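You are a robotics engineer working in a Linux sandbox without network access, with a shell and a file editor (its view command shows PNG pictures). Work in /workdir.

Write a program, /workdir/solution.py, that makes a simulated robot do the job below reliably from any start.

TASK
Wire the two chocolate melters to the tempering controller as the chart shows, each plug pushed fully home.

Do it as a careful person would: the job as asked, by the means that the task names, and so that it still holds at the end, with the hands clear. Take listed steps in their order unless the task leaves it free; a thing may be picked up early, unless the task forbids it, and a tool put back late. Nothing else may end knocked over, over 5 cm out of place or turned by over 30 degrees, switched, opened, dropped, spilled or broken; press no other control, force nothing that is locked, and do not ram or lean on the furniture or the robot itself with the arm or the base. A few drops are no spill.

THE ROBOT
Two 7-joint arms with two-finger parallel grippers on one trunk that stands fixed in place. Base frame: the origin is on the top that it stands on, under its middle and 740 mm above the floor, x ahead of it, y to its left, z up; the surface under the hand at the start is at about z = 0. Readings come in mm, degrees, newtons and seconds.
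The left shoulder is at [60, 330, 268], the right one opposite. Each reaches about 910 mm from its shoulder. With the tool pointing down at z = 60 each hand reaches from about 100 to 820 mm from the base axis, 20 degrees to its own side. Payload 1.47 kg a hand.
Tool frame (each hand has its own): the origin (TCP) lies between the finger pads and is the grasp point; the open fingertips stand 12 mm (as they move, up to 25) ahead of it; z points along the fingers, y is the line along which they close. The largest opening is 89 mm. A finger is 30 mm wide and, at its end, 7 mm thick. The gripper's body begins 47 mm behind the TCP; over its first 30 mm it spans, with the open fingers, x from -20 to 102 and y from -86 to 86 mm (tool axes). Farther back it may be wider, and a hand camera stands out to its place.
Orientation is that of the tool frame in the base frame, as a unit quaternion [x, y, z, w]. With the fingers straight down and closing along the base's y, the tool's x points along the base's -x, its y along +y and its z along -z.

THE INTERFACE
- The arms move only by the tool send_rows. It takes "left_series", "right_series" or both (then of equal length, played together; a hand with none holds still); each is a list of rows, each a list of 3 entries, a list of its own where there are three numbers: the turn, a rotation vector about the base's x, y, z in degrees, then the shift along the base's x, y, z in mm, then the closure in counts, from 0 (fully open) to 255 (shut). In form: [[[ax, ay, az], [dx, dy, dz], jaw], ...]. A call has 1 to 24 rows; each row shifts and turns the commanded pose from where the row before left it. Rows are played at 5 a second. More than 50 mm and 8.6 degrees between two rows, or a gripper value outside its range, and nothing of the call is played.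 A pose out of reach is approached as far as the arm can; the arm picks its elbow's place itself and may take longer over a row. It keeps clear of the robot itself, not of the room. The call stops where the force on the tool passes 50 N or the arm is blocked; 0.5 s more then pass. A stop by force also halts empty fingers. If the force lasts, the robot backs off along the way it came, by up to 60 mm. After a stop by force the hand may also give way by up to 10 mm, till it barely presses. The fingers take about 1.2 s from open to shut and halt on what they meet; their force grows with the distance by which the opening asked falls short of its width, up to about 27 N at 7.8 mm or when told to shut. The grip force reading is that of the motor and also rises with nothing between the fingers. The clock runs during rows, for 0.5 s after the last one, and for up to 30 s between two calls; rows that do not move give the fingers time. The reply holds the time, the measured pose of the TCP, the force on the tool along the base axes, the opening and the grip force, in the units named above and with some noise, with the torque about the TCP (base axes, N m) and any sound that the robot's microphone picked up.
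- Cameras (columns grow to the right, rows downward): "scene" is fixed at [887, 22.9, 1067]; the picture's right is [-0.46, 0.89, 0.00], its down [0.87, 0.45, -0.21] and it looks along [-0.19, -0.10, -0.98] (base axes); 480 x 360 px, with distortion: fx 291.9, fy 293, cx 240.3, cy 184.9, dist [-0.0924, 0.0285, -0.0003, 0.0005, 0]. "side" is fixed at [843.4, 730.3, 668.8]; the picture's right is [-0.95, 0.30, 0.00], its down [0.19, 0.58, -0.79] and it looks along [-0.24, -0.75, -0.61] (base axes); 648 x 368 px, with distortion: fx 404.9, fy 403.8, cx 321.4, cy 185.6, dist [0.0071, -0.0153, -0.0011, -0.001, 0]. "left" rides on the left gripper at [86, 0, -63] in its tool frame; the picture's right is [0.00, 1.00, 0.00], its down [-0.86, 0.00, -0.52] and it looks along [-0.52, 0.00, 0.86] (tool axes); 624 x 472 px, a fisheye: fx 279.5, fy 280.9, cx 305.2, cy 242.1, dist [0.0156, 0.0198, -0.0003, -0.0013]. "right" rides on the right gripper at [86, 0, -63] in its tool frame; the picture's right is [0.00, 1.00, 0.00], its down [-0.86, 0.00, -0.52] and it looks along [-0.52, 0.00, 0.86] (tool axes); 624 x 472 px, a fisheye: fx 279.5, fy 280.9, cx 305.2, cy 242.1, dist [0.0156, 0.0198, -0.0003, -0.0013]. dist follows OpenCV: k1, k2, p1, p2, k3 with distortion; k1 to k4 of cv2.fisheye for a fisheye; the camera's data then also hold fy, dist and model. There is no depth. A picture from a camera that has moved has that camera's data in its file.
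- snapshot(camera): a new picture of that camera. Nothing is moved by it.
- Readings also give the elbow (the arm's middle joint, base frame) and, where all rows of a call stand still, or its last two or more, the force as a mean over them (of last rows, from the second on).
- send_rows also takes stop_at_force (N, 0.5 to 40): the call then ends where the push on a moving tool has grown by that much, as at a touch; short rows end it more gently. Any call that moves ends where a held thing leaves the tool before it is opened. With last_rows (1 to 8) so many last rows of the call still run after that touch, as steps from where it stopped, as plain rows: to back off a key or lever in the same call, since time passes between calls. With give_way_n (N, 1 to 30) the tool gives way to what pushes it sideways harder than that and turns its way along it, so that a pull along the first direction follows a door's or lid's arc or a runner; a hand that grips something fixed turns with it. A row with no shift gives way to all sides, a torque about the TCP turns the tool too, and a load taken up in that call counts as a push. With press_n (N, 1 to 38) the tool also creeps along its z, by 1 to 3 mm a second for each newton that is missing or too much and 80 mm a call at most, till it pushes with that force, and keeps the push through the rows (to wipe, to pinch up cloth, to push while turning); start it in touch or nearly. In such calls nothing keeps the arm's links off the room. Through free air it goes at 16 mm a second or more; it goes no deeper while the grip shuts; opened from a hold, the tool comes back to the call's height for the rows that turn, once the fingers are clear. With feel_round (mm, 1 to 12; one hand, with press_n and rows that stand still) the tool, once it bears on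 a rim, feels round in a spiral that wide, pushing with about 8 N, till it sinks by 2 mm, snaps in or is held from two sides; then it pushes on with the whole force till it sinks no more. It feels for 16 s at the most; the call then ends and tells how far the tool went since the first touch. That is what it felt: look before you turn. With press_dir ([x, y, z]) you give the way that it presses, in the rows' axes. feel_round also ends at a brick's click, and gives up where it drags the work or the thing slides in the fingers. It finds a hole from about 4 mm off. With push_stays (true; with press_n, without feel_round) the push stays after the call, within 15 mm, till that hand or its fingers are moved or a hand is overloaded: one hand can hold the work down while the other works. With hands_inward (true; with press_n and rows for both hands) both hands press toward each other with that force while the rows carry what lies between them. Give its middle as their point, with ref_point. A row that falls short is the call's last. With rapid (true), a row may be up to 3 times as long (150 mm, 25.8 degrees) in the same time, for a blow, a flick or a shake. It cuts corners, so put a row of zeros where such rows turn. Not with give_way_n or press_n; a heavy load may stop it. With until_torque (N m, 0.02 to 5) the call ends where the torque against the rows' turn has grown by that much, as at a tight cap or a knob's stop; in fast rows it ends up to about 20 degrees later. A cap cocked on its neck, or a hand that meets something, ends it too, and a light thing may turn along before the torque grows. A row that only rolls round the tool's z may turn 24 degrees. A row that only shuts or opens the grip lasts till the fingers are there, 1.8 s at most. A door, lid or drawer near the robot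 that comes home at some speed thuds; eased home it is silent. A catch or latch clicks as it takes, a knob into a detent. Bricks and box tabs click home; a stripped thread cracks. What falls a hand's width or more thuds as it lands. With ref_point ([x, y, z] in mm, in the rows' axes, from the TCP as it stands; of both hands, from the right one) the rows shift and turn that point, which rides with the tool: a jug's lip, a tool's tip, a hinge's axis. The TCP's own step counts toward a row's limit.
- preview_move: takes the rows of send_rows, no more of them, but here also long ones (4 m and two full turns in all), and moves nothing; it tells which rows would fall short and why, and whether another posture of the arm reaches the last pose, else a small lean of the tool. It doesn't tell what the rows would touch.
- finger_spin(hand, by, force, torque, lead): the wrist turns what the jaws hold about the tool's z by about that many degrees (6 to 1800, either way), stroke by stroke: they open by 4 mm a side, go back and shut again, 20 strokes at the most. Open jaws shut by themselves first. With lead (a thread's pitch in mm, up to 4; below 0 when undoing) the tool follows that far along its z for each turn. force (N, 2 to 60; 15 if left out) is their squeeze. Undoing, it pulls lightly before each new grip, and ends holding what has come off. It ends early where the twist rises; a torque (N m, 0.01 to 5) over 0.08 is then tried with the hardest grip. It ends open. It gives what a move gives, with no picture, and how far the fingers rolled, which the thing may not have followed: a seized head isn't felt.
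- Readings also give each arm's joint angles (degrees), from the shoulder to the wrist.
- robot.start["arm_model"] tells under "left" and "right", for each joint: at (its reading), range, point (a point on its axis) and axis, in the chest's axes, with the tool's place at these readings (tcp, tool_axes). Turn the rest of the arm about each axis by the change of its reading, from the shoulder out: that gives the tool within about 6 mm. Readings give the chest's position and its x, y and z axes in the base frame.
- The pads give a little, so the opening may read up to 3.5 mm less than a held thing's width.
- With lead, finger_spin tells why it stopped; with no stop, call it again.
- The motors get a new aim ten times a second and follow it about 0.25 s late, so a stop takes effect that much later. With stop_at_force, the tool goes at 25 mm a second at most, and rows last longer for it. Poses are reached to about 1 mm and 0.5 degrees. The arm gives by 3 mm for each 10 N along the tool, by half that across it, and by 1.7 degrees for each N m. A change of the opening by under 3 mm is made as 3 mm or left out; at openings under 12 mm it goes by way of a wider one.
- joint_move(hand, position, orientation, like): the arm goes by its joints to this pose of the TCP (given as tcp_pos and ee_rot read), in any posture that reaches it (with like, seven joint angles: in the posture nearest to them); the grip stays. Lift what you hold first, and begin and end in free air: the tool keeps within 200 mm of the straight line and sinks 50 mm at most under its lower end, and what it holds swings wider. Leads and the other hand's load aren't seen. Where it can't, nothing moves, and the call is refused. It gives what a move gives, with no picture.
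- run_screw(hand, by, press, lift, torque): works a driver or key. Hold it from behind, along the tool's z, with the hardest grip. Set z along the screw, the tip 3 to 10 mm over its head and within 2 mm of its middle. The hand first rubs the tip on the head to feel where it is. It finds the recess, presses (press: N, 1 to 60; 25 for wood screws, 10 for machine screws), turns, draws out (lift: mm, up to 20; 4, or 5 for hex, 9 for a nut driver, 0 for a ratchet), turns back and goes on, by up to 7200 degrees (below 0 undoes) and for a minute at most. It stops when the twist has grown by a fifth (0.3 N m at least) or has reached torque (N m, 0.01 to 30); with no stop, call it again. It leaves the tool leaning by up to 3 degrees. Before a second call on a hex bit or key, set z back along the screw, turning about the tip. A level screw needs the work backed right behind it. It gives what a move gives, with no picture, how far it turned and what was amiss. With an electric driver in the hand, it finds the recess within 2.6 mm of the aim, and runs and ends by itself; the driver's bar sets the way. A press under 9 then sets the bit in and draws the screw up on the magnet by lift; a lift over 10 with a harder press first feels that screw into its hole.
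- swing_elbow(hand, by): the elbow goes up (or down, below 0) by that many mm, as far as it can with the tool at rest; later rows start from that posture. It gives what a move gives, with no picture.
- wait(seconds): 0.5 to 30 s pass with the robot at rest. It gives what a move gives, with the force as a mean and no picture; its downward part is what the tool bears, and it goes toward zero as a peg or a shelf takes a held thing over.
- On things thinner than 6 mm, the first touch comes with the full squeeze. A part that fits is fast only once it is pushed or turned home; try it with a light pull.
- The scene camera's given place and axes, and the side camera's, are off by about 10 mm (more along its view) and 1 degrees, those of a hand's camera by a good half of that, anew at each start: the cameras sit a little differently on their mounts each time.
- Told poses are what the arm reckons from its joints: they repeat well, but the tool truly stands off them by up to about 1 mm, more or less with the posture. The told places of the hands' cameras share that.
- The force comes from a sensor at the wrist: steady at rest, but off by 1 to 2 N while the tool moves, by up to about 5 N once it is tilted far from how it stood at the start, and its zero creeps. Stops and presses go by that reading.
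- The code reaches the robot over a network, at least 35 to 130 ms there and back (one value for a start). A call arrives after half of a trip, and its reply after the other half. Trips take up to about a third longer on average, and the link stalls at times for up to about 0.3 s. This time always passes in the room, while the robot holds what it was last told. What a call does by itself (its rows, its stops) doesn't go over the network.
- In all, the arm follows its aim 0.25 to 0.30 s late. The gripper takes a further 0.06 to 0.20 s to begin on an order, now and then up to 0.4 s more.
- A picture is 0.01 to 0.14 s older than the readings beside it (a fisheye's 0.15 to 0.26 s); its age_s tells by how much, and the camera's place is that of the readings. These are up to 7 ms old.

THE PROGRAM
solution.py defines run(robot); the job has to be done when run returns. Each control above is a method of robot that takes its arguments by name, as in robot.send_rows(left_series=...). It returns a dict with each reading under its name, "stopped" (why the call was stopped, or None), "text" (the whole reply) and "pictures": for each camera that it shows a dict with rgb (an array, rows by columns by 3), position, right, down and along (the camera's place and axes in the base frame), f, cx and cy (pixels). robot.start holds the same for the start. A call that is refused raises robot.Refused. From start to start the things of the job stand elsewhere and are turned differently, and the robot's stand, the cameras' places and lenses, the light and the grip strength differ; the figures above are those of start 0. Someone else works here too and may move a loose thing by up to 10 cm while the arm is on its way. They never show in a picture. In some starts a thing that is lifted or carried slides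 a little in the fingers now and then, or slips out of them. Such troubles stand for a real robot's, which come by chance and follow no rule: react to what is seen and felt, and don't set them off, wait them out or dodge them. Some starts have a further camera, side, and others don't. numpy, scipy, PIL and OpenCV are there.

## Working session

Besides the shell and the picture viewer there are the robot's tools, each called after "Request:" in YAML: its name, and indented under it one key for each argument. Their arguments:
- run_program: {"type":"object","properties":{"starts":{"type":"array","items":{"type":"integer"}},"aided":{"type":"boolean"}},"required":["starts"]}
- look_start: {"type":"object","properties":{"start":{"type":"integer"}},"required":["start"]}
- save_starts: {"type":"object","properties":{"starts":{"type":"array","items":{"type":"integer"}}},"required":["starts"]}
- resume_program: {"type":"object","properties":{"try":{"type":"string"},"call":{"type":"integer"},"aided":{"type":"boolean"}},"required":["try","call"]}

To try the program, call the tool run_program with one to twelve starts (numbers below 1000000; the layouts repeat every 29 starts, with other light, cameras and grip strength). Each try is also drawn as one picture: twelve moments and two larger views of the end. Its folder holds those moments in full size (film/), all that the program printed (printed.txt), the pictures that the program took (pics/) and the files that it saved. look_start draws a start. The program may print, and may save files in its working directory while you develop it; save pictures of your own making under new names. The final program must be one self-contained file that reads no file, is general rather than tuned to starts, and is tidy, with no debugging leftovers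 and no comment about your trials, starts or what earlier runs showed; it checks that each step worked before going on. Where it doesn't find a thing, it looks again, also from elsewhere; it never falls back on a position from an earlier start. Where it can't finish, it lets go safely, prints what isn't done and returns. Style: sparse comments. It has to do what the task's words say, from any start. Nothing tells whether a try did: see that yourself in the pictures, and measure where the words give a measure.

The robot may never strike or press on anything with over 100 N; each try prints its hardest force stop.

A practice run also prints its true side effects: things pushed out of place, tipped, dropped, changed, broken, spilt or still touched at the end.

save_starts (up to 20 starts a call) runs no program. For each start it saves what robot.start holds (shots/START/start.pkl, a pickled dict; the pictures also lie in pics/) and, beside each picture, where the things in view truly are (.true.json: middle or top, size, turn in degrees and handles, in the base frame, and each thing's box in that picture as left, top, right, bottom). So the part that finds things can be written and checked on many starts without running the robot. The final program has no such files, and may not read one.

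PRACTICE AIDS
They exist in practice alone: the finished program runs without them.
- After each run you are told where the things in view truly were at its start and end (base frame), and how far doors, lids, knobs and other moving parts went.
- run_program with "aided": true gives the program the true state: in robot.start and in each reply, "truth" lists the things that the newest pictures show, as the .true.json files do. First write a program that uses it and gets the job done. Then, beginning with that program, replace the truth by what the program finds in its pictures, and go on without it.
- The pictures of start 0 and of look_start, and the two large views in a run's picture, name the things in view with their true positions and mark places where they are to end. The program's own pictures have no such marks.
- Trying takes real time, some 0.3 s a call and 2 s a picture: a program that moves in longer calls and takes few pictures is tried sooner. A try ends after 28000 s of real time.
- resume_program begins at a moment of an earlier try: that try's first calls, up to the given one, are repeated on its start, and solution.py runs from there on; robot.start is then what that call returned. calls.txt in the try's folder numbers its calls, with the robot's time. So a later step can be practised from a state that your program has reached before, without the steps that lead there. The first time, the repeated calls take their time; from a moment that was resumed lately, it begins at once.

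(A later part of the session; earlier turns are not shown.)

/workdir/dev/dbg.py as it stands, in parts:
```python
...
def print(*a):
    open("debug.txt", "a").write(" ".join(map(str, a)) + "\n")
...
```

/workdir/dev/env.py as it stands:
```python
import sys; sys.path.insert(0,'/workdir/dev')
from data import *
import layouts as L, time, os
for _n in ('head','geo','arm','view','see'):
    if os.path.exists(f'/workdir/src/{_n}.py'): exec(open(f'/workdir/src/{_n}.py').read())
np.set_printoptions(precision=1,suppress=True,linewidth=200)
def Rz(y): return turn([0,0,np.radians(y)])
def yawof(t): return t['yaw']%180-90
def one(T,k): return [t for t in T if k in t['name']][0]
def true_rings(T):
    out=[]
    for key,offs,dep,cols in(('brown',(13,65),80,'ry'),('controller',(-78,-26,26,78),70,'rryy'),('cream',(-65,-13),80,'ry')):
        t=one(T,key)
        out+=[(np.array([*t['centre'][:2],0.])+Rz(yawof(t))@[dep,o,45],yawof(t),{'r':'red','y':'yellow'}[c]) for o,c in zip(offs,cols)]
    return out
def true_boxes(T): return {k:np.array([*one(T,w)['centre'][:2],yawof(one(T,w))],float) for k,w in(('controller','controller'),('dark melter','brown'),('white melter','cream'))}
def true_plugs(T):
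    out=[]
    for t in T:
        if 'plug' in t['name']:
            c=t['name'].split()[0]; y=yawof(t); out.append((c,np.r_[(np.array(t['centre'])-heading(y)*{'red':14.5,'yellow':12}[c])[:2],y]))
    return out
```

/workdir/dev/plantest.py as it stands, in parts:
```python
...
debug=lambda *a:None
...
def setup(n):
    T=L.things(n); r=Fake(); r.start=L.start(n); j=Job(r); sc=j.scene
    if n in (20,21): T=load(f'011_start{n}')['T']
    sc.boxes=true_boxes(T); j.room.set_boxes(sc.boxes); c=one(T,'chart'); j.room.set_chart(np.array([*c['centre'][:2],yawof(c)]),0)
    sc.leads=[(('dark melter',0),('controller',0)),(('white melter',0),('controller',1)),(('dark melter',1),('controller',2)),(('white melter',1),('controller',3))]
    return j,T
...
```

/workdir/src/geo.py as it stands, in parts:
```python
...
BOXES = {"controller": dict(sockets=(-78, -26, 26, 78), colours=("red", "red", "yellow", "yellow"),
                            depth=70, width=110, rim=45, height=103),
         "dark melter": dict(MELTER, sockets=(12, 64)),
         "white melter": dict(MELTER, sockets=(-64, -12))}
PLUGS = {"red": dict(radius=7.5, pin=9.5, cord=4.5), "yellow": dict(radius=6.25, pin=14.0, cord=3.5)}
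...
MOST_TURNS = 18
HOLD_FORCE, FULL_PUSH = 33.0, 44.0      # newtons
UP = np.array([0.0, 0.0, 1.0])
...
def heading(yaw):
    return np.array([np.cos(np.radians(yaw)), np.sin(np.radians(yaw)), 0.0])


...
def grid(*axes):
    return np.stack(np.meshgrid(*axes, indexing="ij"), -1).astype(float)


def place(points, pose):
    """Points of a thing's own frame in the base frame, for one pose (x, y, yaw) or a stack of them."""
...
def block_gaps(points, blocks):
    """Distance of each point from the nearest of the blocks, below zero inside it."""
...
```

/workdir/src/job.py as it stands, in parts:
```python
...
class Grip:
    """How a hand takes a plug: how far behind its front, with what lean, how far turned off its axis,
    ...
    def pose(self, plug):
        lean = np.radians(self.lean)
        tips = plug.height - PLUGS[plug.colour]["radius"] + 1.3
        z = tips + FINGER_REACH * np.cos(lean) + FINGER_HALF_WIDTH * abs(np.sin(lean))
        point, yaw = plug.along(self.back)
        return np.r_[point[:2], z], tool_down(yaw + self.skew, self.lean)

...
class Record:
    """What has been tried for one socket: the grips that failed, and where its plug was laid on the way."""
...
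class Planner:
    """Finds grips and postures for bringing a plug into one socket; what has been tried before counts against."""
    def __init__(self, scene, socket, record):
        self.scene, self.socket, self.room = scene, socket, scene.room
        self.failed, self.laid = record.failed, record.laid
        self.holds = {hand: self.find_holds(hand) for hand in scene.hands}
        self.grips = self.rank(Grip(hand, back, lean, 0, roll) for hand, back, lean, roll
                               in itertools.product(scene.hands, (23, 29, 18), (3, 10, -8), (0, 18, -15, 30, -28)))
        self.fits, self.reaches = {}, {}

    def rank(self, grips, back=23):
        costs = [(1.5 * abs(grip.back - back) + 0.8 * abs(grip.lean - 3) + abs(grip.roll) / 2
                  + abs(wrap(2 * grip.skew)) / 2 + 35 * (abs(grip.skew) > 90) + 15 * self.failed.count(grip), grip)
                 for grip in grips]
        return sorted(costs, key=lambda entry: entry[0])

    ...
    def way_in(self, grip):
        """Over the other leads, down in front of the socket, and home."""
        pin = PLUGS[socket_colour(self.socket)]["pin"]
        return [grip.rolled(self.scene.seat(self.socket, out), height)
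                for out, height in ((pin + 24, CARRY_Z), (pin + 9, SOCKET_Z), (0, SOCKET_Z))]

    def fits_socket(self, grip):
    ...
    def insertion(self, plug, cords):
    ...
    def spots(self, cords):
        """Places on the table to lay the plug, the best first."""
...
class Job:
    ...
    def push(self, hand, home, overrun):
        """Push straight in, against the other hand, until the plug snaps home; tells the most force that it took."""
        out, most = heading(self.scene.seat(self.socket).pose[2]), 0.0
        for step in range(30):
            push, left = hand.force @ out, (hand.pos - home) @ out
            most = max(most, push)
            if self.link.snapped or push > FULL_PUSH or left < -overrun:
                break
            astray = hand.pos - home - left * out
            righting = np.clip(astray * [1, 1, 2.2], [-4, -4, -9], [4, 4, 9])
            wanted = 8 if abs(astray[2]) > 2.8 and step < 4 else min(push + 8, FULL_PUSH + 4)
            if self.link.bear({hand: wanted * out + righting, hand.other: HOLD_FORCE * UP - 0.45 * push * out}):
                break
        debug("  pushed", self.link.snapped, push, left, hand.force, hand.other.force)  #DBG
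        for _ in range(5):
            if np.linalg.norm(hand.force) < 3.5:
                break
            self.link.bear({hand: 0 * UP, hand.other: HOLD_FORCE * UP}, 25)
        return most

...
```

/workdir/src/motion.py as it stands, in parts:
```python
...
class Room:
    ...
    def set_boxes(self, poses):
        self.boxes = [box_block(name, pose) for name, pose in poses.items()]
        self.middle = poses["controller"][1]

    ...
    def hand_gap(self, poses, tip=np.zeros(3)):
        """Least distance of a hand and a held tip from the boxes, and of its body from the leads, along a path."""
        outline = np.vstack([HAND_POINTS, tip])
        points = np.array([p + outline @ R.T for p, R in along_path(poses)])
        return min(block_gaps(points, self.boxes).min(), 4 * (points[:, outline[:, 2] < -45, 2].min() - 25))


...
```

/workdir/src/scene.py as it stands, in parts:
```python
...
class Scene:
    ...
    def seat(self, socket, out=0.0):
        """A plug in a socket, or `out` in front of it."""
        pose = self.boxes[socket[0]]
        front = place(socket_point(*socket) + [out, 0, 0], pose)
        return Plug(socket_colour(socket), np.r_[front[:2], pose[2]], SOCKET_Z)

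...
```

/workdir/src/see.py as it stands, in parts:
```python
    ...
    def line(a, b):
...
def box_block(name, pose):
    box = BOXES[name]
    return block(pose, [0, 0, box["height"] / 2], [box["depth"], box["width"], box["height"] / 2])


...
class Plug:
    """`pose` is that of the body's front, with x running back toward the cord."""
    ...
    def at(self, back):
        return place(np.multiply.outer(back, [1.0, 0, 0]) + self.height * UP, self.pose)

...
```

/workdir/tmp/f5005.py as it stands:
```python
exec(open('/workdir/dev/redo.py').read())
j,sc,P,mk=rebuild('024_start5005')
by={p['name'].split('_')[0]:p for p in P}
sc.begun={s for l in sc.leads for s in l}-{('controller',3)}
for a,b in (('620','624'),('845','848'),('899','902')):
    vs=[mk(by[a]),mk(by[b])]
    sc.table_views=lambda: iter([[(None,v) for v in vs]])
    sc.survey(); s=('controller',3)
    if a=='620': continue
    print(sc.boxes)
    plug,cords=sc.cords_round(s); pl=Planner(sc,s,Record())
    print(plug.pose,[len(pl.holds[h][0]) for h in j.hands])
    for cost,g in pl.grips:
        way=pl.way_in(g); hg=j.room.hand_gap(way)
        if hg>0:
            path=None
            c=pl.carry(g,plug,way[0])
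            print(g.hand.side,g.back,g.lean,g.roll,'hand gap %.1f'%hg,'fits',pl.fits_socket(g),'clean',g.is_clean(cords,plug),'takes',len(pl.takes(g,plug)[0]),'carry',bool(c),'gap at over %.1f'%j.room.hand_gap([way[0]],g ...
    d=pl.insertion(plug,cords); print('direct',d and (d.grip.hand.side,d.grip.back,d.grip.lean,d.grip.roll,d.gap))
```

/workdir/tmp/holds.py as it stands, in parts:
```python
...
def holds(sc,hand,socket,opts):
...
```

```bash
cd /workdir; cp -r src src_024; python3 - <<'EOF'
import re
s=open('src/job.py').read()
old=s[s.index("        self.grips = self.rank(Grip(hand, back, lean, 0, roll)"):s.index("        self.fits, self.reaches = {}, {}")]
s=s.replace(old,'''        upright = itertools.starmap(Grip, itertools.product(scene.hands, (23, 29, 18), (3, 10, -8)))
        self.grips = self.rank(replace(grip, roll=roll) for grip in upright for roll in self.rolls(grip))
''')
s=s.replace('''    def rank(self, grips, back=23):''','''    def rolls(self, grip):
        """A few rolls to try, and the least one that takes the hand past the box next to the socket's."""
        clear = (roll for roll in sorted(range(-30, 31, 2), key=abs)
                 if self.room.hand_gap(self.way_in(replace(grip, roll=roll))) > 2.5)
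        return dict.fromkeys((0, 18, -15, 30, -28, next(clear, 0)))

    def rank(self, grips, back=23):''')
old=s[s.index('        """Push straight in, against the other hand'):s.index("            astray = hand.pos - home - left * out")]
s=s.replace(old,'''        """Push straight in against the other hand, on past the snap to the stop; tells the most force before it."""
        out, most = heading(self.scene.seat(self.socket).pose[2]), 0.0
        for step in range(30):
            push, left = hand.force @ out, (hand.pos - home) @ out
            if self.link.snapped:
                enough, deepest = np.clip(most + 5, SEATING_PUSH, FULL_PUSH), -overrun - 4
            else:
                enough, deepest, most = FULL_PUSH, -overrun, max(most, push)
            if push > enough or left < deepest:
                break
''')
s=s.replace('''        debug("  pushed", self.link.snapped, push, left,''','''        debug("  pushed", self.link.snapped, most, push, left,''')
open('src/job.py','w').write(s)
g=open('src/geo.py').read()
g=g.replace("HOLD_FORCE, FULL_PUSH = 33.0, 44.0      # newtons","HOLD_FORCE, SEATING_PUSH, FULL_PUSH = 33.0, 20.0, 44.0      # newtons")
open('src/geo.py','w').write(g)
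EOF
bash mk.sh dev; python3 tmp/f5005.py | grep direct
cat > dev/sweep.py <<'EOF'
# sweep.py SEED N [old]: can each socket be served from the best spots, with the boxes jittered?
import sys; args=sys.argv[1:]
__name__='x'
exec(open('/workdir/dev/plantest.py').read())
rng=np.random.default_rng(int(args[0])); none=np.zeros((0,3))
for k in range(int(args[1])):
    n=(int(args[0])*7+k)%29; j,T=setup(n); sc=j.scene; base=dict(sc.boxes)
    for _ in range(100):
        B={m:p+[-rng.uniform(0,10 if m=='controller' else 4),rng.uniform(-4,4),rng.uniform(-3,3)] for m,p in base.items()}
        ok=True
        for m,p in B.items():
            b=BOXES[m]; pts=place(grid(np.linspace(-b['depth'],b['depth'],9),[-b['width'],b['width']],[30]).reshape(-1,3),p)
            ok&=block_gaps(pts,[box_block(o,q) for o,q in B.items() if o!=m]).min()>1
        if ok: break
    sc.boxes=B; j.room.set_boxes(B); line=[]; t0=time.time()
    for s in [s for l in sc.leads for s in l]:
        pl=Planner(sc,s,Record()); seat=sc.seat(s); res=[]
        for grips in (pl.grips,[(c,g) for c,g in pl.grips if g.roll in (0,18,-15,30,-28)]):
            pl.grips=grips; best=0
            for out in (45,65):
                spot=Plug(seat.colour,np.r_[seat.at(out)[:2],seat.pose[2]],PLUGS[seat.colour]['radius'])
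                d=pl.insertion(spot,none); best=max(best,d.gap if d else 0)
                if best>18: break
            res.append(best)
            if best>18 and d.grip.roll in (0,18,-15,30,-28): res.append(best); break
        if min(res)<13: line.append('%s%d new %d old %d'%(s[0][0],s[1],*res[:2]))
    print(n,{m[0]:p.round().tolist() for m,p in B.items()} if line else '',line,'%.0fs'%(time.time()-t0),flush=True)
EOF
(OMP_NUM_THREADS=1 timeout 550 python3 dev/sweep.py 1 58 > tmp/sw1.txt &  OMP_NUM_THREADS=1 timeout 550 python3 dev/sweep.py 2 58 > tmp/sw2.txt; wait); wc -l tmp/sw?.txt; grep -h new tmp/sw?.txt
```

```text
direct ('left', 23, 3, -18, np.float64(16.648383099589495))
direct ('left', 23, 3, -18, np.float64(16.647461627735865))
  30 tmp/sw1.txt
  30 tmp/sw2.txt
  60 total
16 {'c': [428.0, -23.0, -2.0], 'd': [447.0, -260.0, -4.0], 'w': [433.0, 228.0, -8.0]} ['d1 new 10 old 10'] 18s
18 {'c': [449.0, -30.0, -4.0], 'd': [427.0, -263.0, -1.0], 'w': [433.0, 202.0, -5.0]} ['w1 new 9 old 9'] 20s
24 {'c': [441.0, -30.0, -4.0], 'd': [424.0, -263.0, -6.0], 'w': [432.0, 217.0, -6.0]} ['d0 new 0 old 0', 'd1 new 0 old 0'] 16s
26 {'c': [446.0, -71.0, 0.0], 'd': [417.0, -314.0, -2.0], 'w': [424.0, 172.0, -7.0]} ['c0 new 0 old 0'] 12s
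2 {'c': [480.0, -28.0, 1.0], 'd': [483.0, -271.0, 13.0], 'w': [474.0, 225.0, -7.0]} ['d0 new 8 old 8', 'c0 new 0 old 0', 'd1 new 0 old 0'] 20s
3 {'c': [469.0, -126.0, 3.0], 'd': [474.0, -358.0, -7.0], 'w': [468.0, 110.0, 3.0]} ['d0 new 10 old 10', 'c0 new 9 old 9', 'd1 new 0 old 0'] 22s
4 {'c': [420.0, 77.0, 1.0], 'd': [428.0, -170.0, 3.0], 'w': [420.0, 309.0, -2.0]} ['w0 new 0 old 0', 'w1 new 10 old 10'] 20s
5 {'c': [443.0, -39.0, 4.0], 'd': [430.0, -283.0, 10.0], 'w': [435.0, 207.0, 1.0]} ['c3 new 9 old 9'] 23s
16 {'c': [426.0, -28.0, -1.0], 'd': [448.0, -254.0, -4.0], 'w': [433.0, 232.0, -7.0]} ['d1 new 9 old 9'] 14s
18 {'c': [451.0, -30.0, -2.0], 'd': [428.0, -261.0, -2.0], 'w': [431.0, 202.0, -2.0]} ['w1 new 11 old 11'] 16s
24 {'c': [439.0, -27.0, -6.0], 'd': [425.0, -263.0, -5.0], 'w': [433.0, 214.0, -11.0]} ['d0 new 0 old 0', 'd1 new 0 old 0'] 18s
26 {'c': [444.0, -70.0, -2.0], 'd': [418.0, -314.0, 2.0], 'w': [422.0, 171.0, -4.0]} ['c0 new 0 old 0'] 17s
2 {'c': [476.0, -23.0, -2.0], 'd': [483.0, -267.0, 11.0], 'w': [472.0, 228.0, -7.0]} ['d0 new 8 old 8', 'c0 new 23 old 0', 'd1 new 0 old 0'] 18s
3 {'c': [474.0, -125.0, 5.0], 'd': [470.0, -353.0, -4.0], 'w': [466.0, 108.0, -1.0]} ['d0 new 8 old 8', 'c0 new 0 old 0', 'd1 new 0 old 0'] 24s
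4 {'c': [426.0, 73.0, 1.0], 'd': [427.0, -177.0, 6.0], 'w': [417.0, 310.0, 2.0]} ['w0 new 0 old 0', 'w1 new 12 old 12'] 21s
5 {'c': [442.0, -34.0, 3.0], 'd': [430.0, -283.0, 11.0], 'w': [434.0, 202.0, 6.0]} ['c3 new 9 old 9'] 22s
9 {'c': [425.0, 83.0, 1.0], 'd': [440.0, -164.0, 6.0], 'w': [413.0, 320.0, 2.0]} ['c3 new 15 old 12'] 21s
```

```bash
cd /workdir; cat > tmp/hard.py <<'EOF'
import sys; args=sys.argv[1:]
__name__='x'
exec(open('/workdir/dev/plantest.py').read())
none=np.zeros((0,3)); N={'d':'dark melter','c':'controller','w':'white melter'}
cases=[(24,{'c': [441.0, -30.0, -4.0], 'd': [424.0, -263.0, -6.0], 'w': [432.0, 217.0, -6.0]},'d0 d1'),
(26,{'c': [446.0, -71.0, 0.0], 'd': [417.0, -314.0, -2.0], 'w': [424.0, 172.0, -7.0]},'c0'),
(2,{'c': [480.0, -28.0, 1.0], 'd': [483.0, -271.0, 13.0], 'w': [474.0, 225.0, -7.0]},'c0 d1'),
(3,{'c': [474.0, -125.0, 5.0], 'd': [470.0, -353.0, -4.0], 'w': [466.0, 108.0, -1.0]},'c0 d1'),
(4,{'c': [420.0, 77.0, 1.0], 'd': [428.0, -170.0, 3.0], 'w': [420.0, 309.0, -2.0]},'w0')]
for n,B,socks in cases[int(args[0])::2]:
    j,T=setup(n); sc=j.scene; sc.boxes={N[k]:np.array(v) for k,v in B.items()}; j.room.set_boxes(sc.boxes)
    print(n,'chart',one(T,'chart')['centre'],one(T,'chart')['yaw'])
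    for s in socks.split():
        s=(N[s[0]],int(s[1])); pl=Planner(sc,s,Record()); seat=sc.seat(s)
        fit=[g for c,g in pl.grips if pl.fits_socket(g)]
        print(' ',s,seat.pose.round(),'holds',[len(pl.holds[h][0]) for h in j.hands],'fit',[(g.hand.side[0],g.back,g.lean,g.roll) for g in fit[:8]],len(fit),{g.hand.side for g in fit})
        good=[]
        for k,spot in enumerate(pl.spots(none)[:150]):
            d=pl.insertion(spot,none)
            if d:
                good.append((k,spot.pose.round().tolist(),d.grip.hand.side[0],int(d.gap)))
                if len(good)>4: break
        print('    ',good,flush=True)
EOF
(OMP_NUM_THREADS=1 timeout 550 python3 tmp/hard.py 0 > tmp/sw1.txt &  OMP_NUM_THREADS=1 timeout 550 python3 tmp/hard.py 1 > tmp/sw2.txt; wait); cat tmp/sw?.txt
```

```text
24 chart [235.0, -125.0, 190.0] 88.0
  ('dark melter', 0) [ 505. -259.   -6.] holds [164, 196] fit [('r', 23, 10, 18), ('l', 23, 10, 30), ('r', 23, 10, 30), ('r', 29, 10, 18), ('l', 29, 10, 30), ('r', 29, 10, 30)] 6 {'left', 'right'}
     [(21, [541.0, -344.0, -6.0], 'r', 8), (23, [561.0, -346.0, -6.0], 'r', 7), (27, [547.0, -284.0, -41.0], 'r', 9), (33, [539.0, -364.0, -6.0], 'r', 12), (39, [559.0, -366.0, -6.0], 'r', 10)]
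  ('dark melter', 1) [ 510. -208.   -6.] holds [162, 148] fit [('l', 23, 3, 18), ('l', 23, 10, 18), ('l', 23, 3, 30), ('l', 29, 3, 18), ('l', 23, 10, 30), ('r', 23, 10, 30), ('l', 29, 3, 30), ('l', 29, 10, 30)] 9 {'left', 'right'}
     [(19, [541.0, -151.0, -6.0], 'l', 12), (20, [563.0, -133.0, -6.0], 'l', 22), (32, [543.0, -131.0, -6.0], 'l', 27), (35, [565.0, -113.0, -6.0], 'l', 47), (52, [546.0, -111.0, -6.0], 'l', 48)]
2 chart [274.0, -125.0, 190.0] 88.0
  ('controller', 0) [ 551. -105.    1.] holds [151, 150] fit [('l', 23, 3, 0), ('r', 23, 3, 0), ('r', 23, 3, -15), ('r', 23, -8, 0), ('l', 23, 3, 18), ('l', 29, 3, 0), ('r', 29, 3, 0), ('l', 23, 10, 18)] 17 {'left', 'right'}
     [(2, [596.0, -84.0, 1.0], 'l', 23), (7, [596.0, -64.0, 1.0], 'l', 23), (8, [617.0, -144.0, 1.0], 'r', 7), (9, [616.0, -64.0, 1.0], 'l', 23), (10, [597.0, -164.0, 1.0], 'r', 13)]
  ('dark melter', 1) [ 547. -191.   13.] holds [97, 173] fit [('r', 23, 10, 0), ('r', 29, 3, 0), ('r', 23, 10, 18), ('r', 29, 10, 0), ('r', 23, 10, 30), ('r', 29, 10, 18), ('r', 29, 10, 30)] 7 {'right'}
     [(30, [613.0, -278.0, 13.0], 'r', 7), (39, [599.0, -219.0, -22.0], 'r', 8), (50, [617.0, -297.0, 13.0], 'r', 9), (57, [604.0, -239.0, -22.0], 'r', 12), (58, [604.0, -239.0, 48.0], 'r', 7)]
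4 chart [238.0, 118.0, 190.0] 90.0
  ('white melter', 0) [498. 242.  -2.] holds [136, 75] fit [('l', 23, 3, 0), ('l', 23, 10, 0), ('l', 29, 3, 0), ('r', 23, 3, 18), ('l', 23, 10, 18), ('r', 23, 10, 18), ('l', 29, 3, -15), ('r', 29, 3, 18)] 15 {'left', 'right'}
     [(6, [544.0, 281.0, -2.0], 'l', 8), (11, [545.0, 301.0, -2.0], 'l', 11), (12, [565.0, 300.0, -2.0], 'l', 8), (18, [543.0, 241.0, 33.0], 'l', 7), (19, [521.0, 181.0, -2.0], 'l', 8)]
26 chart [227.0, -92.0, 190.0] 90.0
  ('controller', 0) [ 516. -149.    0.] holds [147, 135] fit [('l', 23, 3, 0), ('l', 23, 3, 18), ('l', 29, 3, 0), ('r', 23, 3, 18), ('l', 23, 10, 18), ('r', 23, 10, 18), ('l', 29, 3, 18), ('r', 29, 3, 18)] 14 {'left', 'right'}
     [(2, [561.0, -129.0, 0.0], 'l', 28), (7, [561.0, -109.0, 0.0], 'l', 28), (9, [581.0, -109.0, 0.0], 'l', 28), (10, [561.0, -209.0, 0.0], 'r', 9), (11, [561.0, -89.0, 0.0], 'l', 28)]
3 chart [279.0, -163.0, 190.0] 86.0
  ('controller', 0) [ 551. -197.    5.] holds [132, 132] fit [('r', 23, 3, 0), ('r', 23, 10, 0), ('r', 23, 3, -15), ('l', 23, 3, 18), ('r', 29, 3, 0), ('r', 23, -8, -2), ('r', 23, 10, -15), ('l', 23, 10, 18)] 19 {'left', 'right'}
     [(18, [595.0, -193.0, 40.0], 'r', 8), (26, [597.0, -213.0, 40.0], 'r', 7), (27, [594.0, -173.0, -30.0], 'r', 7), (28, [594.0, -173.0, 40.0], 'r', 8), (34, [587.0, -93.0, 5.0], 'l', 32)]
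  ('dark melter', 1) [ 554. -295.   -4.] holds [110, 166] fit [('r', 23, 3, 0), ('r', 23, 10, 0), ('r', 29, 3, 0), ('r', 23, 10, 18), ('r', 29, 3, -15), ('r', 23, 10, 30), ('r', 29, 10, 18), ('r', 29, 10, 30)] 8 {'right'}
     [(10, [595.0, -358.0, -4.0], 'r', 11), (19, [583.0, -237.0, -4.0], 'r', 10), (21, [594.0, -378.0, -4.0], 'r', 12), (25, [614.0, -379.0, -4.0], 'r', 10), (32, [585.0, -217.0, -4.0], 'r', 10)]
```

Request:
run_program:
  starts: [5005,5010,5009,5006,5003,5008,5015,5022]
  aided: true

```text
start 5005: the program ran to its end; ended at 1174 s after 645 calls; force stops 0; side effects: none; picture: runs/026_start5005/film.png
truly, at the start (base frame, mm): red heater lead middle [769.0, -43.0, 4.0]; red plug middle [681.0, -148.0, 8.0], turned 109.0 degrees; red plug middle [637.0, -6.0, 8.0], turned 107.0 degrees; yellow probe lead middle [816.0, 280.0, 3.0]; yellow plug middle [751.0, 156.0, 6.0], turned 120.0 degrees; yellow plug middle [677.0, 287.0, 6.0], turned 120.0 degrees; red heater lead middle [730.0, -181.0, 3.0]; red plug middle [609.0, -249.0, 8.0], turned 86.0 degrees; red plug middle [622.0, -99.0, 8.0], turned 87.0 degrees; yellow probe lead middle [766.0, 140.0, 2.0]; yellow plug middle [657.0, 53.0, 6.0], turned 96.0 degrees; yellow plug middle [642.0, 202.0, 6.0], turned 96.0 degrees; wiring chart middle [289.0, 32.0, 190.0], turned 94.0 degrees; cream melter middle [505.0, 270.0, 65.0], turned 81.0 degrees; tempering controller middle [481.0, 32.0, 52.0], turned 94.0 degrees; brown melter middle [478.0, -203.0, 65.0], turned 94.0 degrees
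truly, at the end (base frame, mm): red heater lead middle [684.0, 89.0, 19.0]; red plug middle [562.0, 7.0, 44.0], turned 91.0 degrees; red plug middle [589.0, 192.0, 44.0], turned 79.0 degrees; yellow probe lead middle [674.0, 129.0, 23.0]; yellow plug middle [556.0, 110.0, 45.0], turned 91.0 degrees; yellow plug middle [594.0, 244.0, 45.0], turned 81.0 degrees; red heater lead middle [679.0, -109.0, 20.0]; red plug middle [570.0, -185.0, 45.0], turned 94.0 degrees; red plug middle [563.0, -45.0, 44.0], turned 92.0 degrees; yellow probe lead middle [673.0, -27.0, 23.0]; yellow plug middle [565.0, -133.0, 45.0], turned 94.0 degrees; yellow plug middle [558.0, 58.0, 45.0], turned 91.0 degrees; cream melter middle [505.0, 270.0, 65.0], turned 81.0 degrees; brown melter middle [477.0, -204.0, 65.0], turned 94.0 degrees; tempering controller middle [476.0, 30.0, 52.0], turned 92.0 degrees
END home 8 tries 15 failed 6 real 2715

start 5010: the program ran to its end; ended at 1128 s after 624 calls; force stops 0; side effects: none; picture: runs/026_start5010/film.png
truly, at the start (base frame, mm): red heater lead middle [719.0, -77.0, 3.0]; red plug middle [586.0, -109.0, 8.0], turned 70.0 degrees; red plug middle [636.0, 32.0, 8.0], turned 70.0 degrees; yellow probe lead middle [806.0, 410.0, 1.0]; yellow plug middle [721.0, 301.0, 6.0], turned 110.0 degrees; yellow plug middle [670.0, 440.0, 6.0], turned 110.0 degrees; red heater lead middle [612.0, -357.0, 3.0]; red plug middle [475.0, -366.0, 8.0], turned 61.0 degrees; red plug middle [549.0, -236.0, 8.0], turned 61.0 degrees; yellow probe lead middle [732.0, 218.0, 2.0]; yellow plug middle [654.0, 105.0, 6.0], turned 114.0 degrees; yellow plug middle [593.0, 241.0, 6.0], turned 114.0 degrees; wiring chart middle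 [232.0, 18.0, 190.0], turned 92.0 degrees; brown melter middle [419.0, -155.0, 65.0], turned 90.0 degrees; tempering controller middle [448.0, 91.0, 52.0], turned 84.0 degrees; cream melter middle [448.0, 334.0, 65.0], turned 77.0 degrees
truly, at the end (base frame, mm): red heater lead middle [627.0, 135.0, 21.0]; red plug middle [518.0, 55.0, 45.0], turned 82.0 degrees; red plug middle [520.0, 246.0, 45.0], turned 75.0 degrees; yellow probe lead middle [644.0, 208.0, 21.0]; yellow plug middle [530.0, 158.0, 45.0], turned 82.0 degrees; yellow plug middle [531.0, 297.0, 45.0], turned 75.0 degrees; red heater lead middle [625.0, -75.0, 21.0]; red plug middle [513.0, -144.0, 45.0], turned 89.0 degrees; red plug middle [511.0, 4.0, 45.0], turned 82.0 degrees; yellow probe lead middle [627.0, -2.0, 21.0]; yellow plug middle [511.0, -91.0, 45.0], turned 90.0 degrees; yellow plug middle [523.0, 107.0, 45.0], turned 82.0 degrees; cream melter middle [445.0, 332.0, 65.0], turned 75.0 degrees; brown melter middle [419.0, -155.0, 65.0], turned 90.0 degrees; tempering controller middle [438.0, 93.0, 52.0], turned 82.0 degrees; wiring chart middle [232.0, 18.0, 190.0], turned 92.0 degrees
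END home 8 tries 12 failed 1 real 2515

start 5009: the program ran to its end; ended at 980 s after 539 calls; force stops 0; side effects: none; picture: runs/026_start5009/film.png
truly, at the start (base frame, mm): red heater lead middle [764.0, -135.0, 3.0]; red plug middle [679.0, -243.0, 8.0], turned 109.0 degrees; red plug middle [631.0, -101.0, 8.0], turned 109.0 degrees; yellow probe lead middle [807.0, 212.0, 3.0]; yellow plug middle [674.0, 171.0, 6.0], turned 73.0 degrees; yellow plug middle [714.0, 316.0, 6.0], turned 73.0 degrees; red heater lead middle [842.0, -403.0, 3.0]; red plug middle [709.0, -435.0, 8.0], turned 70.0 degrees; red plug middle [759.0, -294.0, 8.0], turned 70.0 degrees; yellow probe lead middle [756.0, 96.0, 2.0]; yellow plug middle [703.0, -32.0, 6.0], turned 125.0 degrees; yellow plug middle [617.0, 90.0, 6.0], turned 125.0 degrees; wiring chart middle [280.0, 2.0, 190.0], turned 90.0 degrees; cream melter middle [470.0, 160.0, 65.0], turned 90.0 degrees; tempering controller middle [483.0, -72.0, 52.0], turned 85.0 degrees; brown melter middle [510.0, -306.0, 65.0], turned 89.0 degrees
truly, at the end (base frame, mm): red heater lead middle [668.0, -15.0, 20.0]; red plug middle [561.0, -108.0, 44.0], turned 85.0 degrees; red plug middle [561.0, 91.0, 45.0], turned 87.0 degrees; yellow probe lead middle [679.0, 64.0, 21.0]; yellow plug middle [570.0, -5.0, 45.0], turned 84.0 degrees; yellow plug middle [560.0, 144.0, 45.0], turned 89.0 degrees; red heater lead middle [691.0, -219.0, 22.0]; red plug middle [603.0, -296.0, 45.0], turned 89.0 degrees; red plug middle [555.0, -160.0, 44.0], turned 85.0 degrees; yellow probe lead middle [691.0, -136.0, 18.0]; yellow plug middle [601.0, -243.0, 45.0], turned 89.0 degrees; yellow plug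 middle [564.0, -57.0, 45.0], turned 84.0 degrees; brown melter middle [508.0, -306.0, 65.0], turned 89.0 degrees; cream melter middle [468.0, 158.0, 65.0], turned 88.0 degrees; tempering controller middle [480.0, -74.0, 52.0], turned 84.0 degrees; wiring chart middle [280.0, 2.0, 190.0], turned 90.0 degrees
END home 8 tries 11 failed 1 real 2182

start 5006: the program ran to its end; ended at 1323 s after 688 calls; force stops 0; side effects: none; picture: runs/026_start5006/film.png
truly, at the start (base frame, mm): red heater lead middle [725.0, -114.0, 3.0]; red plug middle [634.0, -217.0, 8.0], turned 105.0 degrees; red plug middle [594.0, -72.0, 8.0], turned 105.0 degrees; yellow probe lead middle [802.0, 197.0, 2.0]; yellow plug middle [704.0, 99.0, 6.0], turned 103.0 degrees; yellow plug middle [671.0, 244.0, 6.0], turned 103.0 degrees; red heater lead middle [654.0, -456.0, 3.0]; red plug middle [516.0, -454.0, 8.0], turned 56.0 degrees; red plug middle [600.0, -330.0, 8.0], turned 56.0 degrees; yellow probe lead middle [765.0, 93.0, 2.0]; yellow plug middle [658.0, 4.0, 6.0], turned 97.0 degrees; yellow plug middle [639.0, 153.0, 6.0], turned 97.0 degrees; wiring chart middle [229.0, 88.0, 190.0], turned 88.0 degrees; brown melter middle [430.0, -264.0, 65.0], turned 87.0 degrees; cream melter middle [434.0, 202.0, 65.0], turned 87.0 degrees; tempering controller middle [456.0, -31.0, 52.0], turned 86.0 degrees
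truly, at the end (base frame, mm): red heater lead middle [635.0, 21.0, 23.0]; red plug middle [538.0, -63.0, 45.0], turned 85.0 degrees; red plug middle [522.0, 130.0, 45.0], turned 86.0 degrees; yellow probe lead middle [647.0, 113.0, 20.0]; yellow plug middle [542.0, 41.0, 45.0], turned 86.0 degrees; yellow plug middle [523.0, 182.0, 45.0], turned 86.0 degrees; red heater lead middle [641.0, -194.0, 21.0]; red plug middle [523.0, -260.0, 45.0], turned 86.0 degrees; red plug middle [534.0, -115.0, 45.0], turned 86.0 degrees; yellow probe lead middle [628.0, -79.0, 20.0]; yellow plug middle [524.0, -208.0, 45.0], turned 86.0 degrees; yellow plug middle [539.0, -11.0, 45.0], turned 86.0 degrees; brown melter middle [428.0, -266.0, 65.0], turned 86.0 degrees; cream melter middle [432.0, 201.0, 65.0], turned 86.0 degrees; tempering controller middle [455.0, -31.0, 52.0], turned 86.0 degrees
END home 8 tries 13 failed 0 real 2793

start 5003: the program ran to its end; ended at 981 s after 558 calls; force stops 0; side effects: none; picture: runs/026_start5003/film.png
truly, at the start (base frame, mm): red heater lead middle [749.0, 38.0, 4.0]; red plug middle [685.0, -84.0, 8.0], turned 119.0 degrees; red plug middle [612.0, 46.0, 7.0], turned 119.0 degrees; yellow probe lead middle [703.0, 419.0, 2.0]; yellow plug middle [611.0, 314.0, 6.0], turned 106.0 degrees; yellow plug middle [570.0, 458.0, 6.0], turned 106.0 degrees; red heater lead middle [775.0, -208.0, 3.0]; red plug middle [669.0, -296.0, 8.0], turned 97.0 degrees; red plug middle [652.0, -147.0, 8.0], turned 97.0 degrees; yellow probe lead middle [718.0, 57.0, 2.0]; yellow plug middle [600.0, -15.0, 6.0], turned 89.0 degrees; yellow plug middle [602.0, 135.0, 6.0], turned 89.0 degrees; brown melter middle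 [444.0, -162.0, 65.0], turned 95.0 degrees; wiring chart middle [237.0, 50.0, 190.0], turned 87.0 degrees; cream melter middle [437.0, 311.0, 65.0], turned 88.0 degrees; tempering controller middle [455.0, 69.0, 52.0], turned 92.0 degrees
truly, at the end (base frame, mm): red heater lead middle [641.0, 145.0, 20.0]; red plug middle [539.0, 45.0, 45.0], turned 92.0 degrees; red plug middle [526.0, 240.0, 44.0], turned 86.0 degrees; yellow probe lead middle [645.0, 218.0, 20.0]; yellow plug middle [534.0, 149.0, 45.0], turned 91.0 degrees; yellow plug middle [527.0, 292.0, 45.0], turned 87.0 degrees; red heater lead middle [651.0, -68.0, 21.0]; red plug middle [537.0, -141.0, 45.0], turned 96.0 degrees; red plug middle [540.0, -7.0, 45.0], turned 92.0 degrees; yellow probe lead middle [644.0, 6.0, 20.0]; yellow plug middle [530.0, -89.0, 45.0], turned 95.0 degrees; yellow plug middle [535.0, 97.0, 45.0], turned 91.0 degrees; brown melter middle [444.0, -162.0, 65.0], turned 95.0 degrees; cream melter middle [436.0, 309.0, 65.0], turned 87.0 degrees; tempering controller middle [454.0, 69.0, 52.0], turned 91.0 degrees
END home 8 tries 9 failed 0 real 2119

start 5008: the program ran to its end; ended at 1094 s after 589 calls; force stops 0; side effects: none; picture: runs/026_start5008/film.png
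truly, at the start (base frame, mm): red heater lead middle [784.0, -134.0, 3.0]; red plug middle [669.0, -208.0, 8.0], turned 90.0 degrees; red plug middle [670.0, -58.0, 8.0], turned 90.0 degrees; yellow probe lead middle [831.0, 330.0, 2.0]; yellow plug middle [784.0, 199.0, 6.0], turned 128.0 degrees; yellow plug middle [692.0, 317.0, 6.0], turned 128.0 degrees; red heater lead middle [763.0, -343.0, 3.0]; red plug middle [649.0, -421.0, 8.0], turned 91.0 degrees; red plug middle [646.0, -271.0, 8.0], turned 91.0 degrees; yellow probe lead middle [813.0, 34.0, 2.0]; yellow plug middle [683.0, -17.0, 6.0], turned 79.0 degrees; yellow plug middle [712.0, 130.0, 6.0], turned 79.0 degrees; wiring chart middle [174.0, 5.0, 190.0], turned 127.0 degrees; cream melter middle [485.0, 204.0, 65.0], turned 88.0 degrees; brown melter middle [504.0, -252.0, 65.0], turned 73.0 degrees; tempering controller middle [485.0, -21.0, 52.0], turned 91.0 degrees
truly, at the end (base frame, mm): red heater lead middle [680.0, 40.0, 21.0]; red plug middle [564.0, -47.0, 44.0], turned 91.0 degrees; red plug middle [576.0, 134.0, 44.0], turned 86.0 degrees; yellow probe lead middle [683.0, 112.0, 21.0]; yellow plug middle [561.0, 57.0, 45.0], turned 90.0 degrees; yellow plug middle [576.0, 186.0, 45.0], turned 87.0 degrees; red heater lead middle [688.0, -188.0, 21.0]; red plug middle [595.0, -268.0, 45.0], turned 72.0 degrees; red plug middle [564.0, -99.0, 45.0], turned 90.0 degrees; yellow probe lead middle [688.0, -105.0, 20.0]; yellow plug middle [609.0, -218.0, 45.0], turned 73.0 degrees; yellow plug middle [561.0, 5.0, 45.0], turned 90.0 degrees; brown melter middle [502.0, -251.0, 65.0], turned 73.0 degrees; cream melter middle [485.0, 203.0, 65.0], turned 87.0 degrees; tempering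 controller middle [479.0, -21.0, 52.0], turned 90.0 degrees
END home 8 tries 12 failed 1 real 2357

start 5015: the program ran to its end; ended at 1260 s after 637 calls; force stops 0; side effects: none; picture: runs/026_start5015/film.png
truly, at the start (base frame, mm): red heater lead middle [738.0, -163.0, 3.0]; red plug middle [612.0, -223.0, 8.0], turned 81.0 degrees; red plug middle [636.0, -75.0, 8.0], turned 81.0 degrees; yellow probe lead middle [753.0, 217.0, 4.0]; yellow plug middle [615.0, 198.0, 6.0], turned 67.0 degrees; yellow plug middle [677.0, 333.0, 6.0], turned 66.0 degrees; red heater lead middle [774.0, -374.0, 3.0]; red plug middle [637.0, -370.0, 8.0], turned 55.0 degrees; red plug middle [723.0, -247.0, 8.0], turned 55.0 degrees; yellow probe lead middle [729.0, 106.0, 2.0]; yellow plug middle [643.0, -4.0, 6.0], turned 109.0 degrees; yellow plug middle [594.0, 138.0, 6.0], turned 109.0 degrees; wiring chart middle [234.0, -8.0, 190.0], turned 91.0 degrees; brown melter middle [420.0, -260.0, 65.0], turned 90.0 degrees; tempering controller middle [439.0, -27.0, 52.0], turned 89.0 degrees; cream melter middle [461.0, 200.0, 65.0], turned 91.0 degrees
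truly, at the end (base frame, mm): red heater lead middle [646.0, 37.0, 20.0]; red plug middle [520.0, -56.0, 44.0], turned 88.0 degrees; red plug middle [554.0, 135.0, 45.0], turned 90.0 degrees; yellow probe lead middle [650.0, 108.0, 22.0]; yellow plug middle [519.0, 48.0, 45.0], turned 88.0 degrees; yellow plug middle [552.0, 187.0, 45.0], turned 91.0 degrees; red heater lead middle [628.0, -180.0, 20.0]; red plug middle [514.0, -249.0, 45.0], turned 89.0 degrees; red plug middle [517.0, -108.0, 44.0], turned 89.0 degrees; yellow probe lead middle [612.0, -66.0, 20.0]; yellow plug middle [512.0, -197.0, 45.0], turned 90.0 degrees; yellow plug middle [518.0, -4.0, 45.0], turned 88.0 degrees; cream melter middle [460.0, 199.0, 65.0], turned 90.0 degrees; brown melter middle [419.0, -261.0, 65.0], turned 90.0 degrees; tempering controller middle [435.0, -28.0, 52.0], turned 88.0 degrees
END home 8 tries 13 failed 2 real 2698

start 5022: the program ran to its end; ended at 1866 s after 921 calls; force stops 2, the hardest at 50 N; side effects: none; picture: runs/026_start5022/film.png
truly, at the start (base frame, mm): red heater lead middle [725.0, -99.0, 3.0]; red plug middle [665.0, -223.0, 8.0], turned 121.0 degrees; red plug middle [587.0, -94.0, 8.0], turned 121.0 degrees; yellow probe lead middle [721.0, 233.0, 3.0]; yellow plug middle [578.0, 231.0, 6.0], turned 70.0 degrees; yellow plug middle [660.0, 354.0, 6.0], turned 57.0 degrees; red heater lead middle [651.0, -412.0, 3.0]; red plug middle [514.0, -422.0, 8.0], turned 61.0 degrees; red plug middle [587.0, -291.0, 8.0], turned 61.0 degrees; yellow probe lead middle [710.0, 90.0, 3.0]; yellow plug middle [607.0, -14.0, 6.0], turned 102.0 degrees; yellow plug middle [588.0, 136.0, 6.0], turned 109.0 degrees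; wiring chart middle [231.0, 14.0, 190.0], turned 93.0 degrees; cream melter middle [437.0, 207.0, 65.0], turned 95.0 degrees; brown melter middle [431.0, -280.0, 65.0], turned 99.0 degrees; tempering controller middle [449.0, -37.0, 52.0], turned 95.0 degrees
truly, at the end (base frame, mm): red heater lead middle [635.0, 44.0, 17.0]; red plug middle [529.0, -63.0, 44.0], turned 93.0 degrees; red plug middle [536.0, 150.0, 45.0], turned 94.0 degrees; yellow probe lead middle [629.0, 100.0, 19.0]; yellow plug middle [523.0, 41.0, 45.0], turned 92.0 degrees; yellow plug middle [530.0, 202.0, 45.0], turned 94.0 degrees; red heater lead middle [639.0, -178.0, 22.0]; red plug middle [521.0, -252.0, 45.0], turned 98.0 degrees; red plug middle [531.0, -115.0, 45.0], turned 92.0 degrees; yellow probe lead middle [605.0, -67.0, 24.0]; yellow plug middle [510.0, -201.0, 45.0], turned 100.0 degrees; yellow plug middle [525.0, -11.0, 45.0], turned -88.0 degrees; cream melter middle [437.0, 207.0, 65.0], turned 94.0 degrees; brown melter middle [430.0, -279.0, 65.0], turned 100.0 degrees; tempering controller middle [444.0, -40.0, 52.0], turned 92.0 degrees
END home 8 tries 18 failed 4 real 4202
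```

```bash
cd /workdir; python3 dev/verify.py runs/026_*; for d in runs/026_*; do echo "== $d"; grep -E "^  !!|socket [0-9]:|caught|Not done" $d/debug.txt | cut -c1-260; grep pushed $d/debug.txt | awk '{printf "%s %.0f>%.0f %.0f | ", substr($2,1,1),$3,$4,$5} END{print ""}'; done
```

```text
5003 c1(0.1,1,0)-w0(-1.0,-0,-1) c3(-1.1,1,0)-w1(-0.7,-0,0) d0(-0.0,1,0)-c0(0.2,1,0) d1(-0.5,1,0)-c2(-1.0,1,0) 8
5005 c1(0.6,0,-1)-w0(0.7,0,-1) c3(0.2,-1,0)-w1(-0.5,0,0) d0(-0.4,0,0)-c0(-0.2,0,-1) d1(0.2,1,0)-c2(0.4,-1,0) 8
5006 c1(0.5,-0,0)-w0(0.2,-1,0) c3(-0.7,-0,0)-w1(-0.4,-1,0) d0(-0.1,1,0)-c0(0.2,-0,0) d1(-0.8,1,0)-c2(-0.1,-0,0) 8
5008 c1(0.5,0,-1)-w0(-0.0,-0,-1) c3(-0.5,0,0)-w1(-0.7,-0,0) d0(-0.6,-1,0)-c0(0.5,0,0) d1(0.2,-1,0)-c2(-0.5,0,0) 8
5009 c1(-0.4,1,-1)-w0(0.8,0,0) c3(-0.2,0,0)-w1(-0.1,1,0) d0(0.3,-0,0)-c0(-0.9,0,-1) d1(-0.6,1,0)-c2(-0.7,-0,0) 8
5010 c1(0.0,-0,0)-w0(0.2,0,0) c3(-0.4,-1,0)-w1(-0.4,0,0) d0(-0.5,-1,0)-c0(0.2,0,0) d1(-0.5,0,0)-c2(-0.3,-0,0) 8
5015 c1(1.4,1,-1)-w0(-0.5,0,0) c3(-1.2,1,0)-w1(-0.5,0,0) d0(0.5,0,0)-c0(0.2,1,-1) d1(0.5,0,0)-c2(-0.4,1,0) 8
5022 c1(-0.4,0,-1)-w0(0.3,0,0) c3(-0.7,0,0)-w1(-0.1,1,0) d0(-0.2,-1,0)-c0(-0.2,0,0) d1(-0.2,-1,0)-c2(-0.5,0,0) 8
== runs/026_start5003
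T 15>24 -4 | T 12>23 1 | T 16>23 -1 | T 16>25 -2 | T 16>21 -2 | T 12>21 1 | T 11>21 -1 | T 20>26 -2 | 
== runs/026_start5005
controller, socket 3: the fingers closed on nothing
controller, socket 3: the fingers closed on nothing
  !! send_rows left 954.6 stopped in row 4 (left hand): the held thing left the tool; the commanded pose is now the measured one []
T 12>23 -2 | T 15>23 -4 | T 20>27 -7 | T 6>24 -2 | T 11>24 -1 | T 9>21 -1 | T 24>33 -6 | T 14>22 -2 | 
== runs/026_start5006
T 20>27 -2 | T 18>27 -0 | T 14>23 -2 | T 22>28 -3 | T 18>23 -3 | T 16>26 -3 | T 21>28 -1 | T 11>23 -1 | 
== runs/026_start5008
T 20>26 -7 | T 15>22 -1 | T 17>24 -2 | T 16>23 0 | T 16>25 -5 | T 13>26 -1 | T 19>25 -5 | T 20>26 -3 | 
== runs/026_start5009
T 17>24 -2 | T 16>23 -2 | T 18>26 -4 | T 13>22 -4 | T 17>25 -2 | T 15>23 -2 | T 21>27 -4 | T 18>24 -2 | 
== runs/026_start5010
  !! send_rows left 1108.3 stopped in row 2 (right hand): the arm was blocked (hand on something outside); the commanded pose is now the measured one [[0.0, -0.1, 0.6]]
T 24>33 -9 | T 9>20 -1 | T 18>27 -6 | T 6>25 0 | T 6>23 -4 | T 15>24 -0 | T 17>23 -6 | T 13>19 -1 | 
== runs/026_start5015
white melter, socket 1: the right hand did not get to [609.  81.  91.]: stopped in row 16 (right hand): the force on the tool changed by as much as was asked; the commanded pose now lies on the row's line, as far along as the tool got
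T 20>26 -2 | T 9>21 -4 | T 21>28 -5 | T 20>28 -3 | T 20>28 -3 | T 12>26 -2 | T 20>27 -3 | T 20>29 -3 | 
== runs/026_start5022
controller, socket 3: the fingers closed to 2.0 mm, not on the plug alone
controller, socket 3: the fingers closed to 3.5 mm, not on the plug alone
  !! send_rows right 904.6 stopped in row 2 (left hand): the force on the tool passed its limit at 50 N (the readings are from after the stop); the commanded pose is now the measured one [[-0.2, 1.2, 1.8]]
  !! send_rows left 1326.0 stopped in row 2 (left hand): the force on the tool passed its limit at 50 N (the readings are from after the stop); the commanded pose is now the measured one [[1.0, -0.6, -0.2]]
dark melter, socket 1: the fingers closed to 0.0 mm, not on the plug alone
T 11>24 -1 | T 25>28 -2 | T 23>29 -8 | T 12>21 -1 | F 32>32 3 | T 11>20 3 | F 30>23 -9 | T 16>25 -1 | T 17>23 -4 | T 10>24 -1 | 
```

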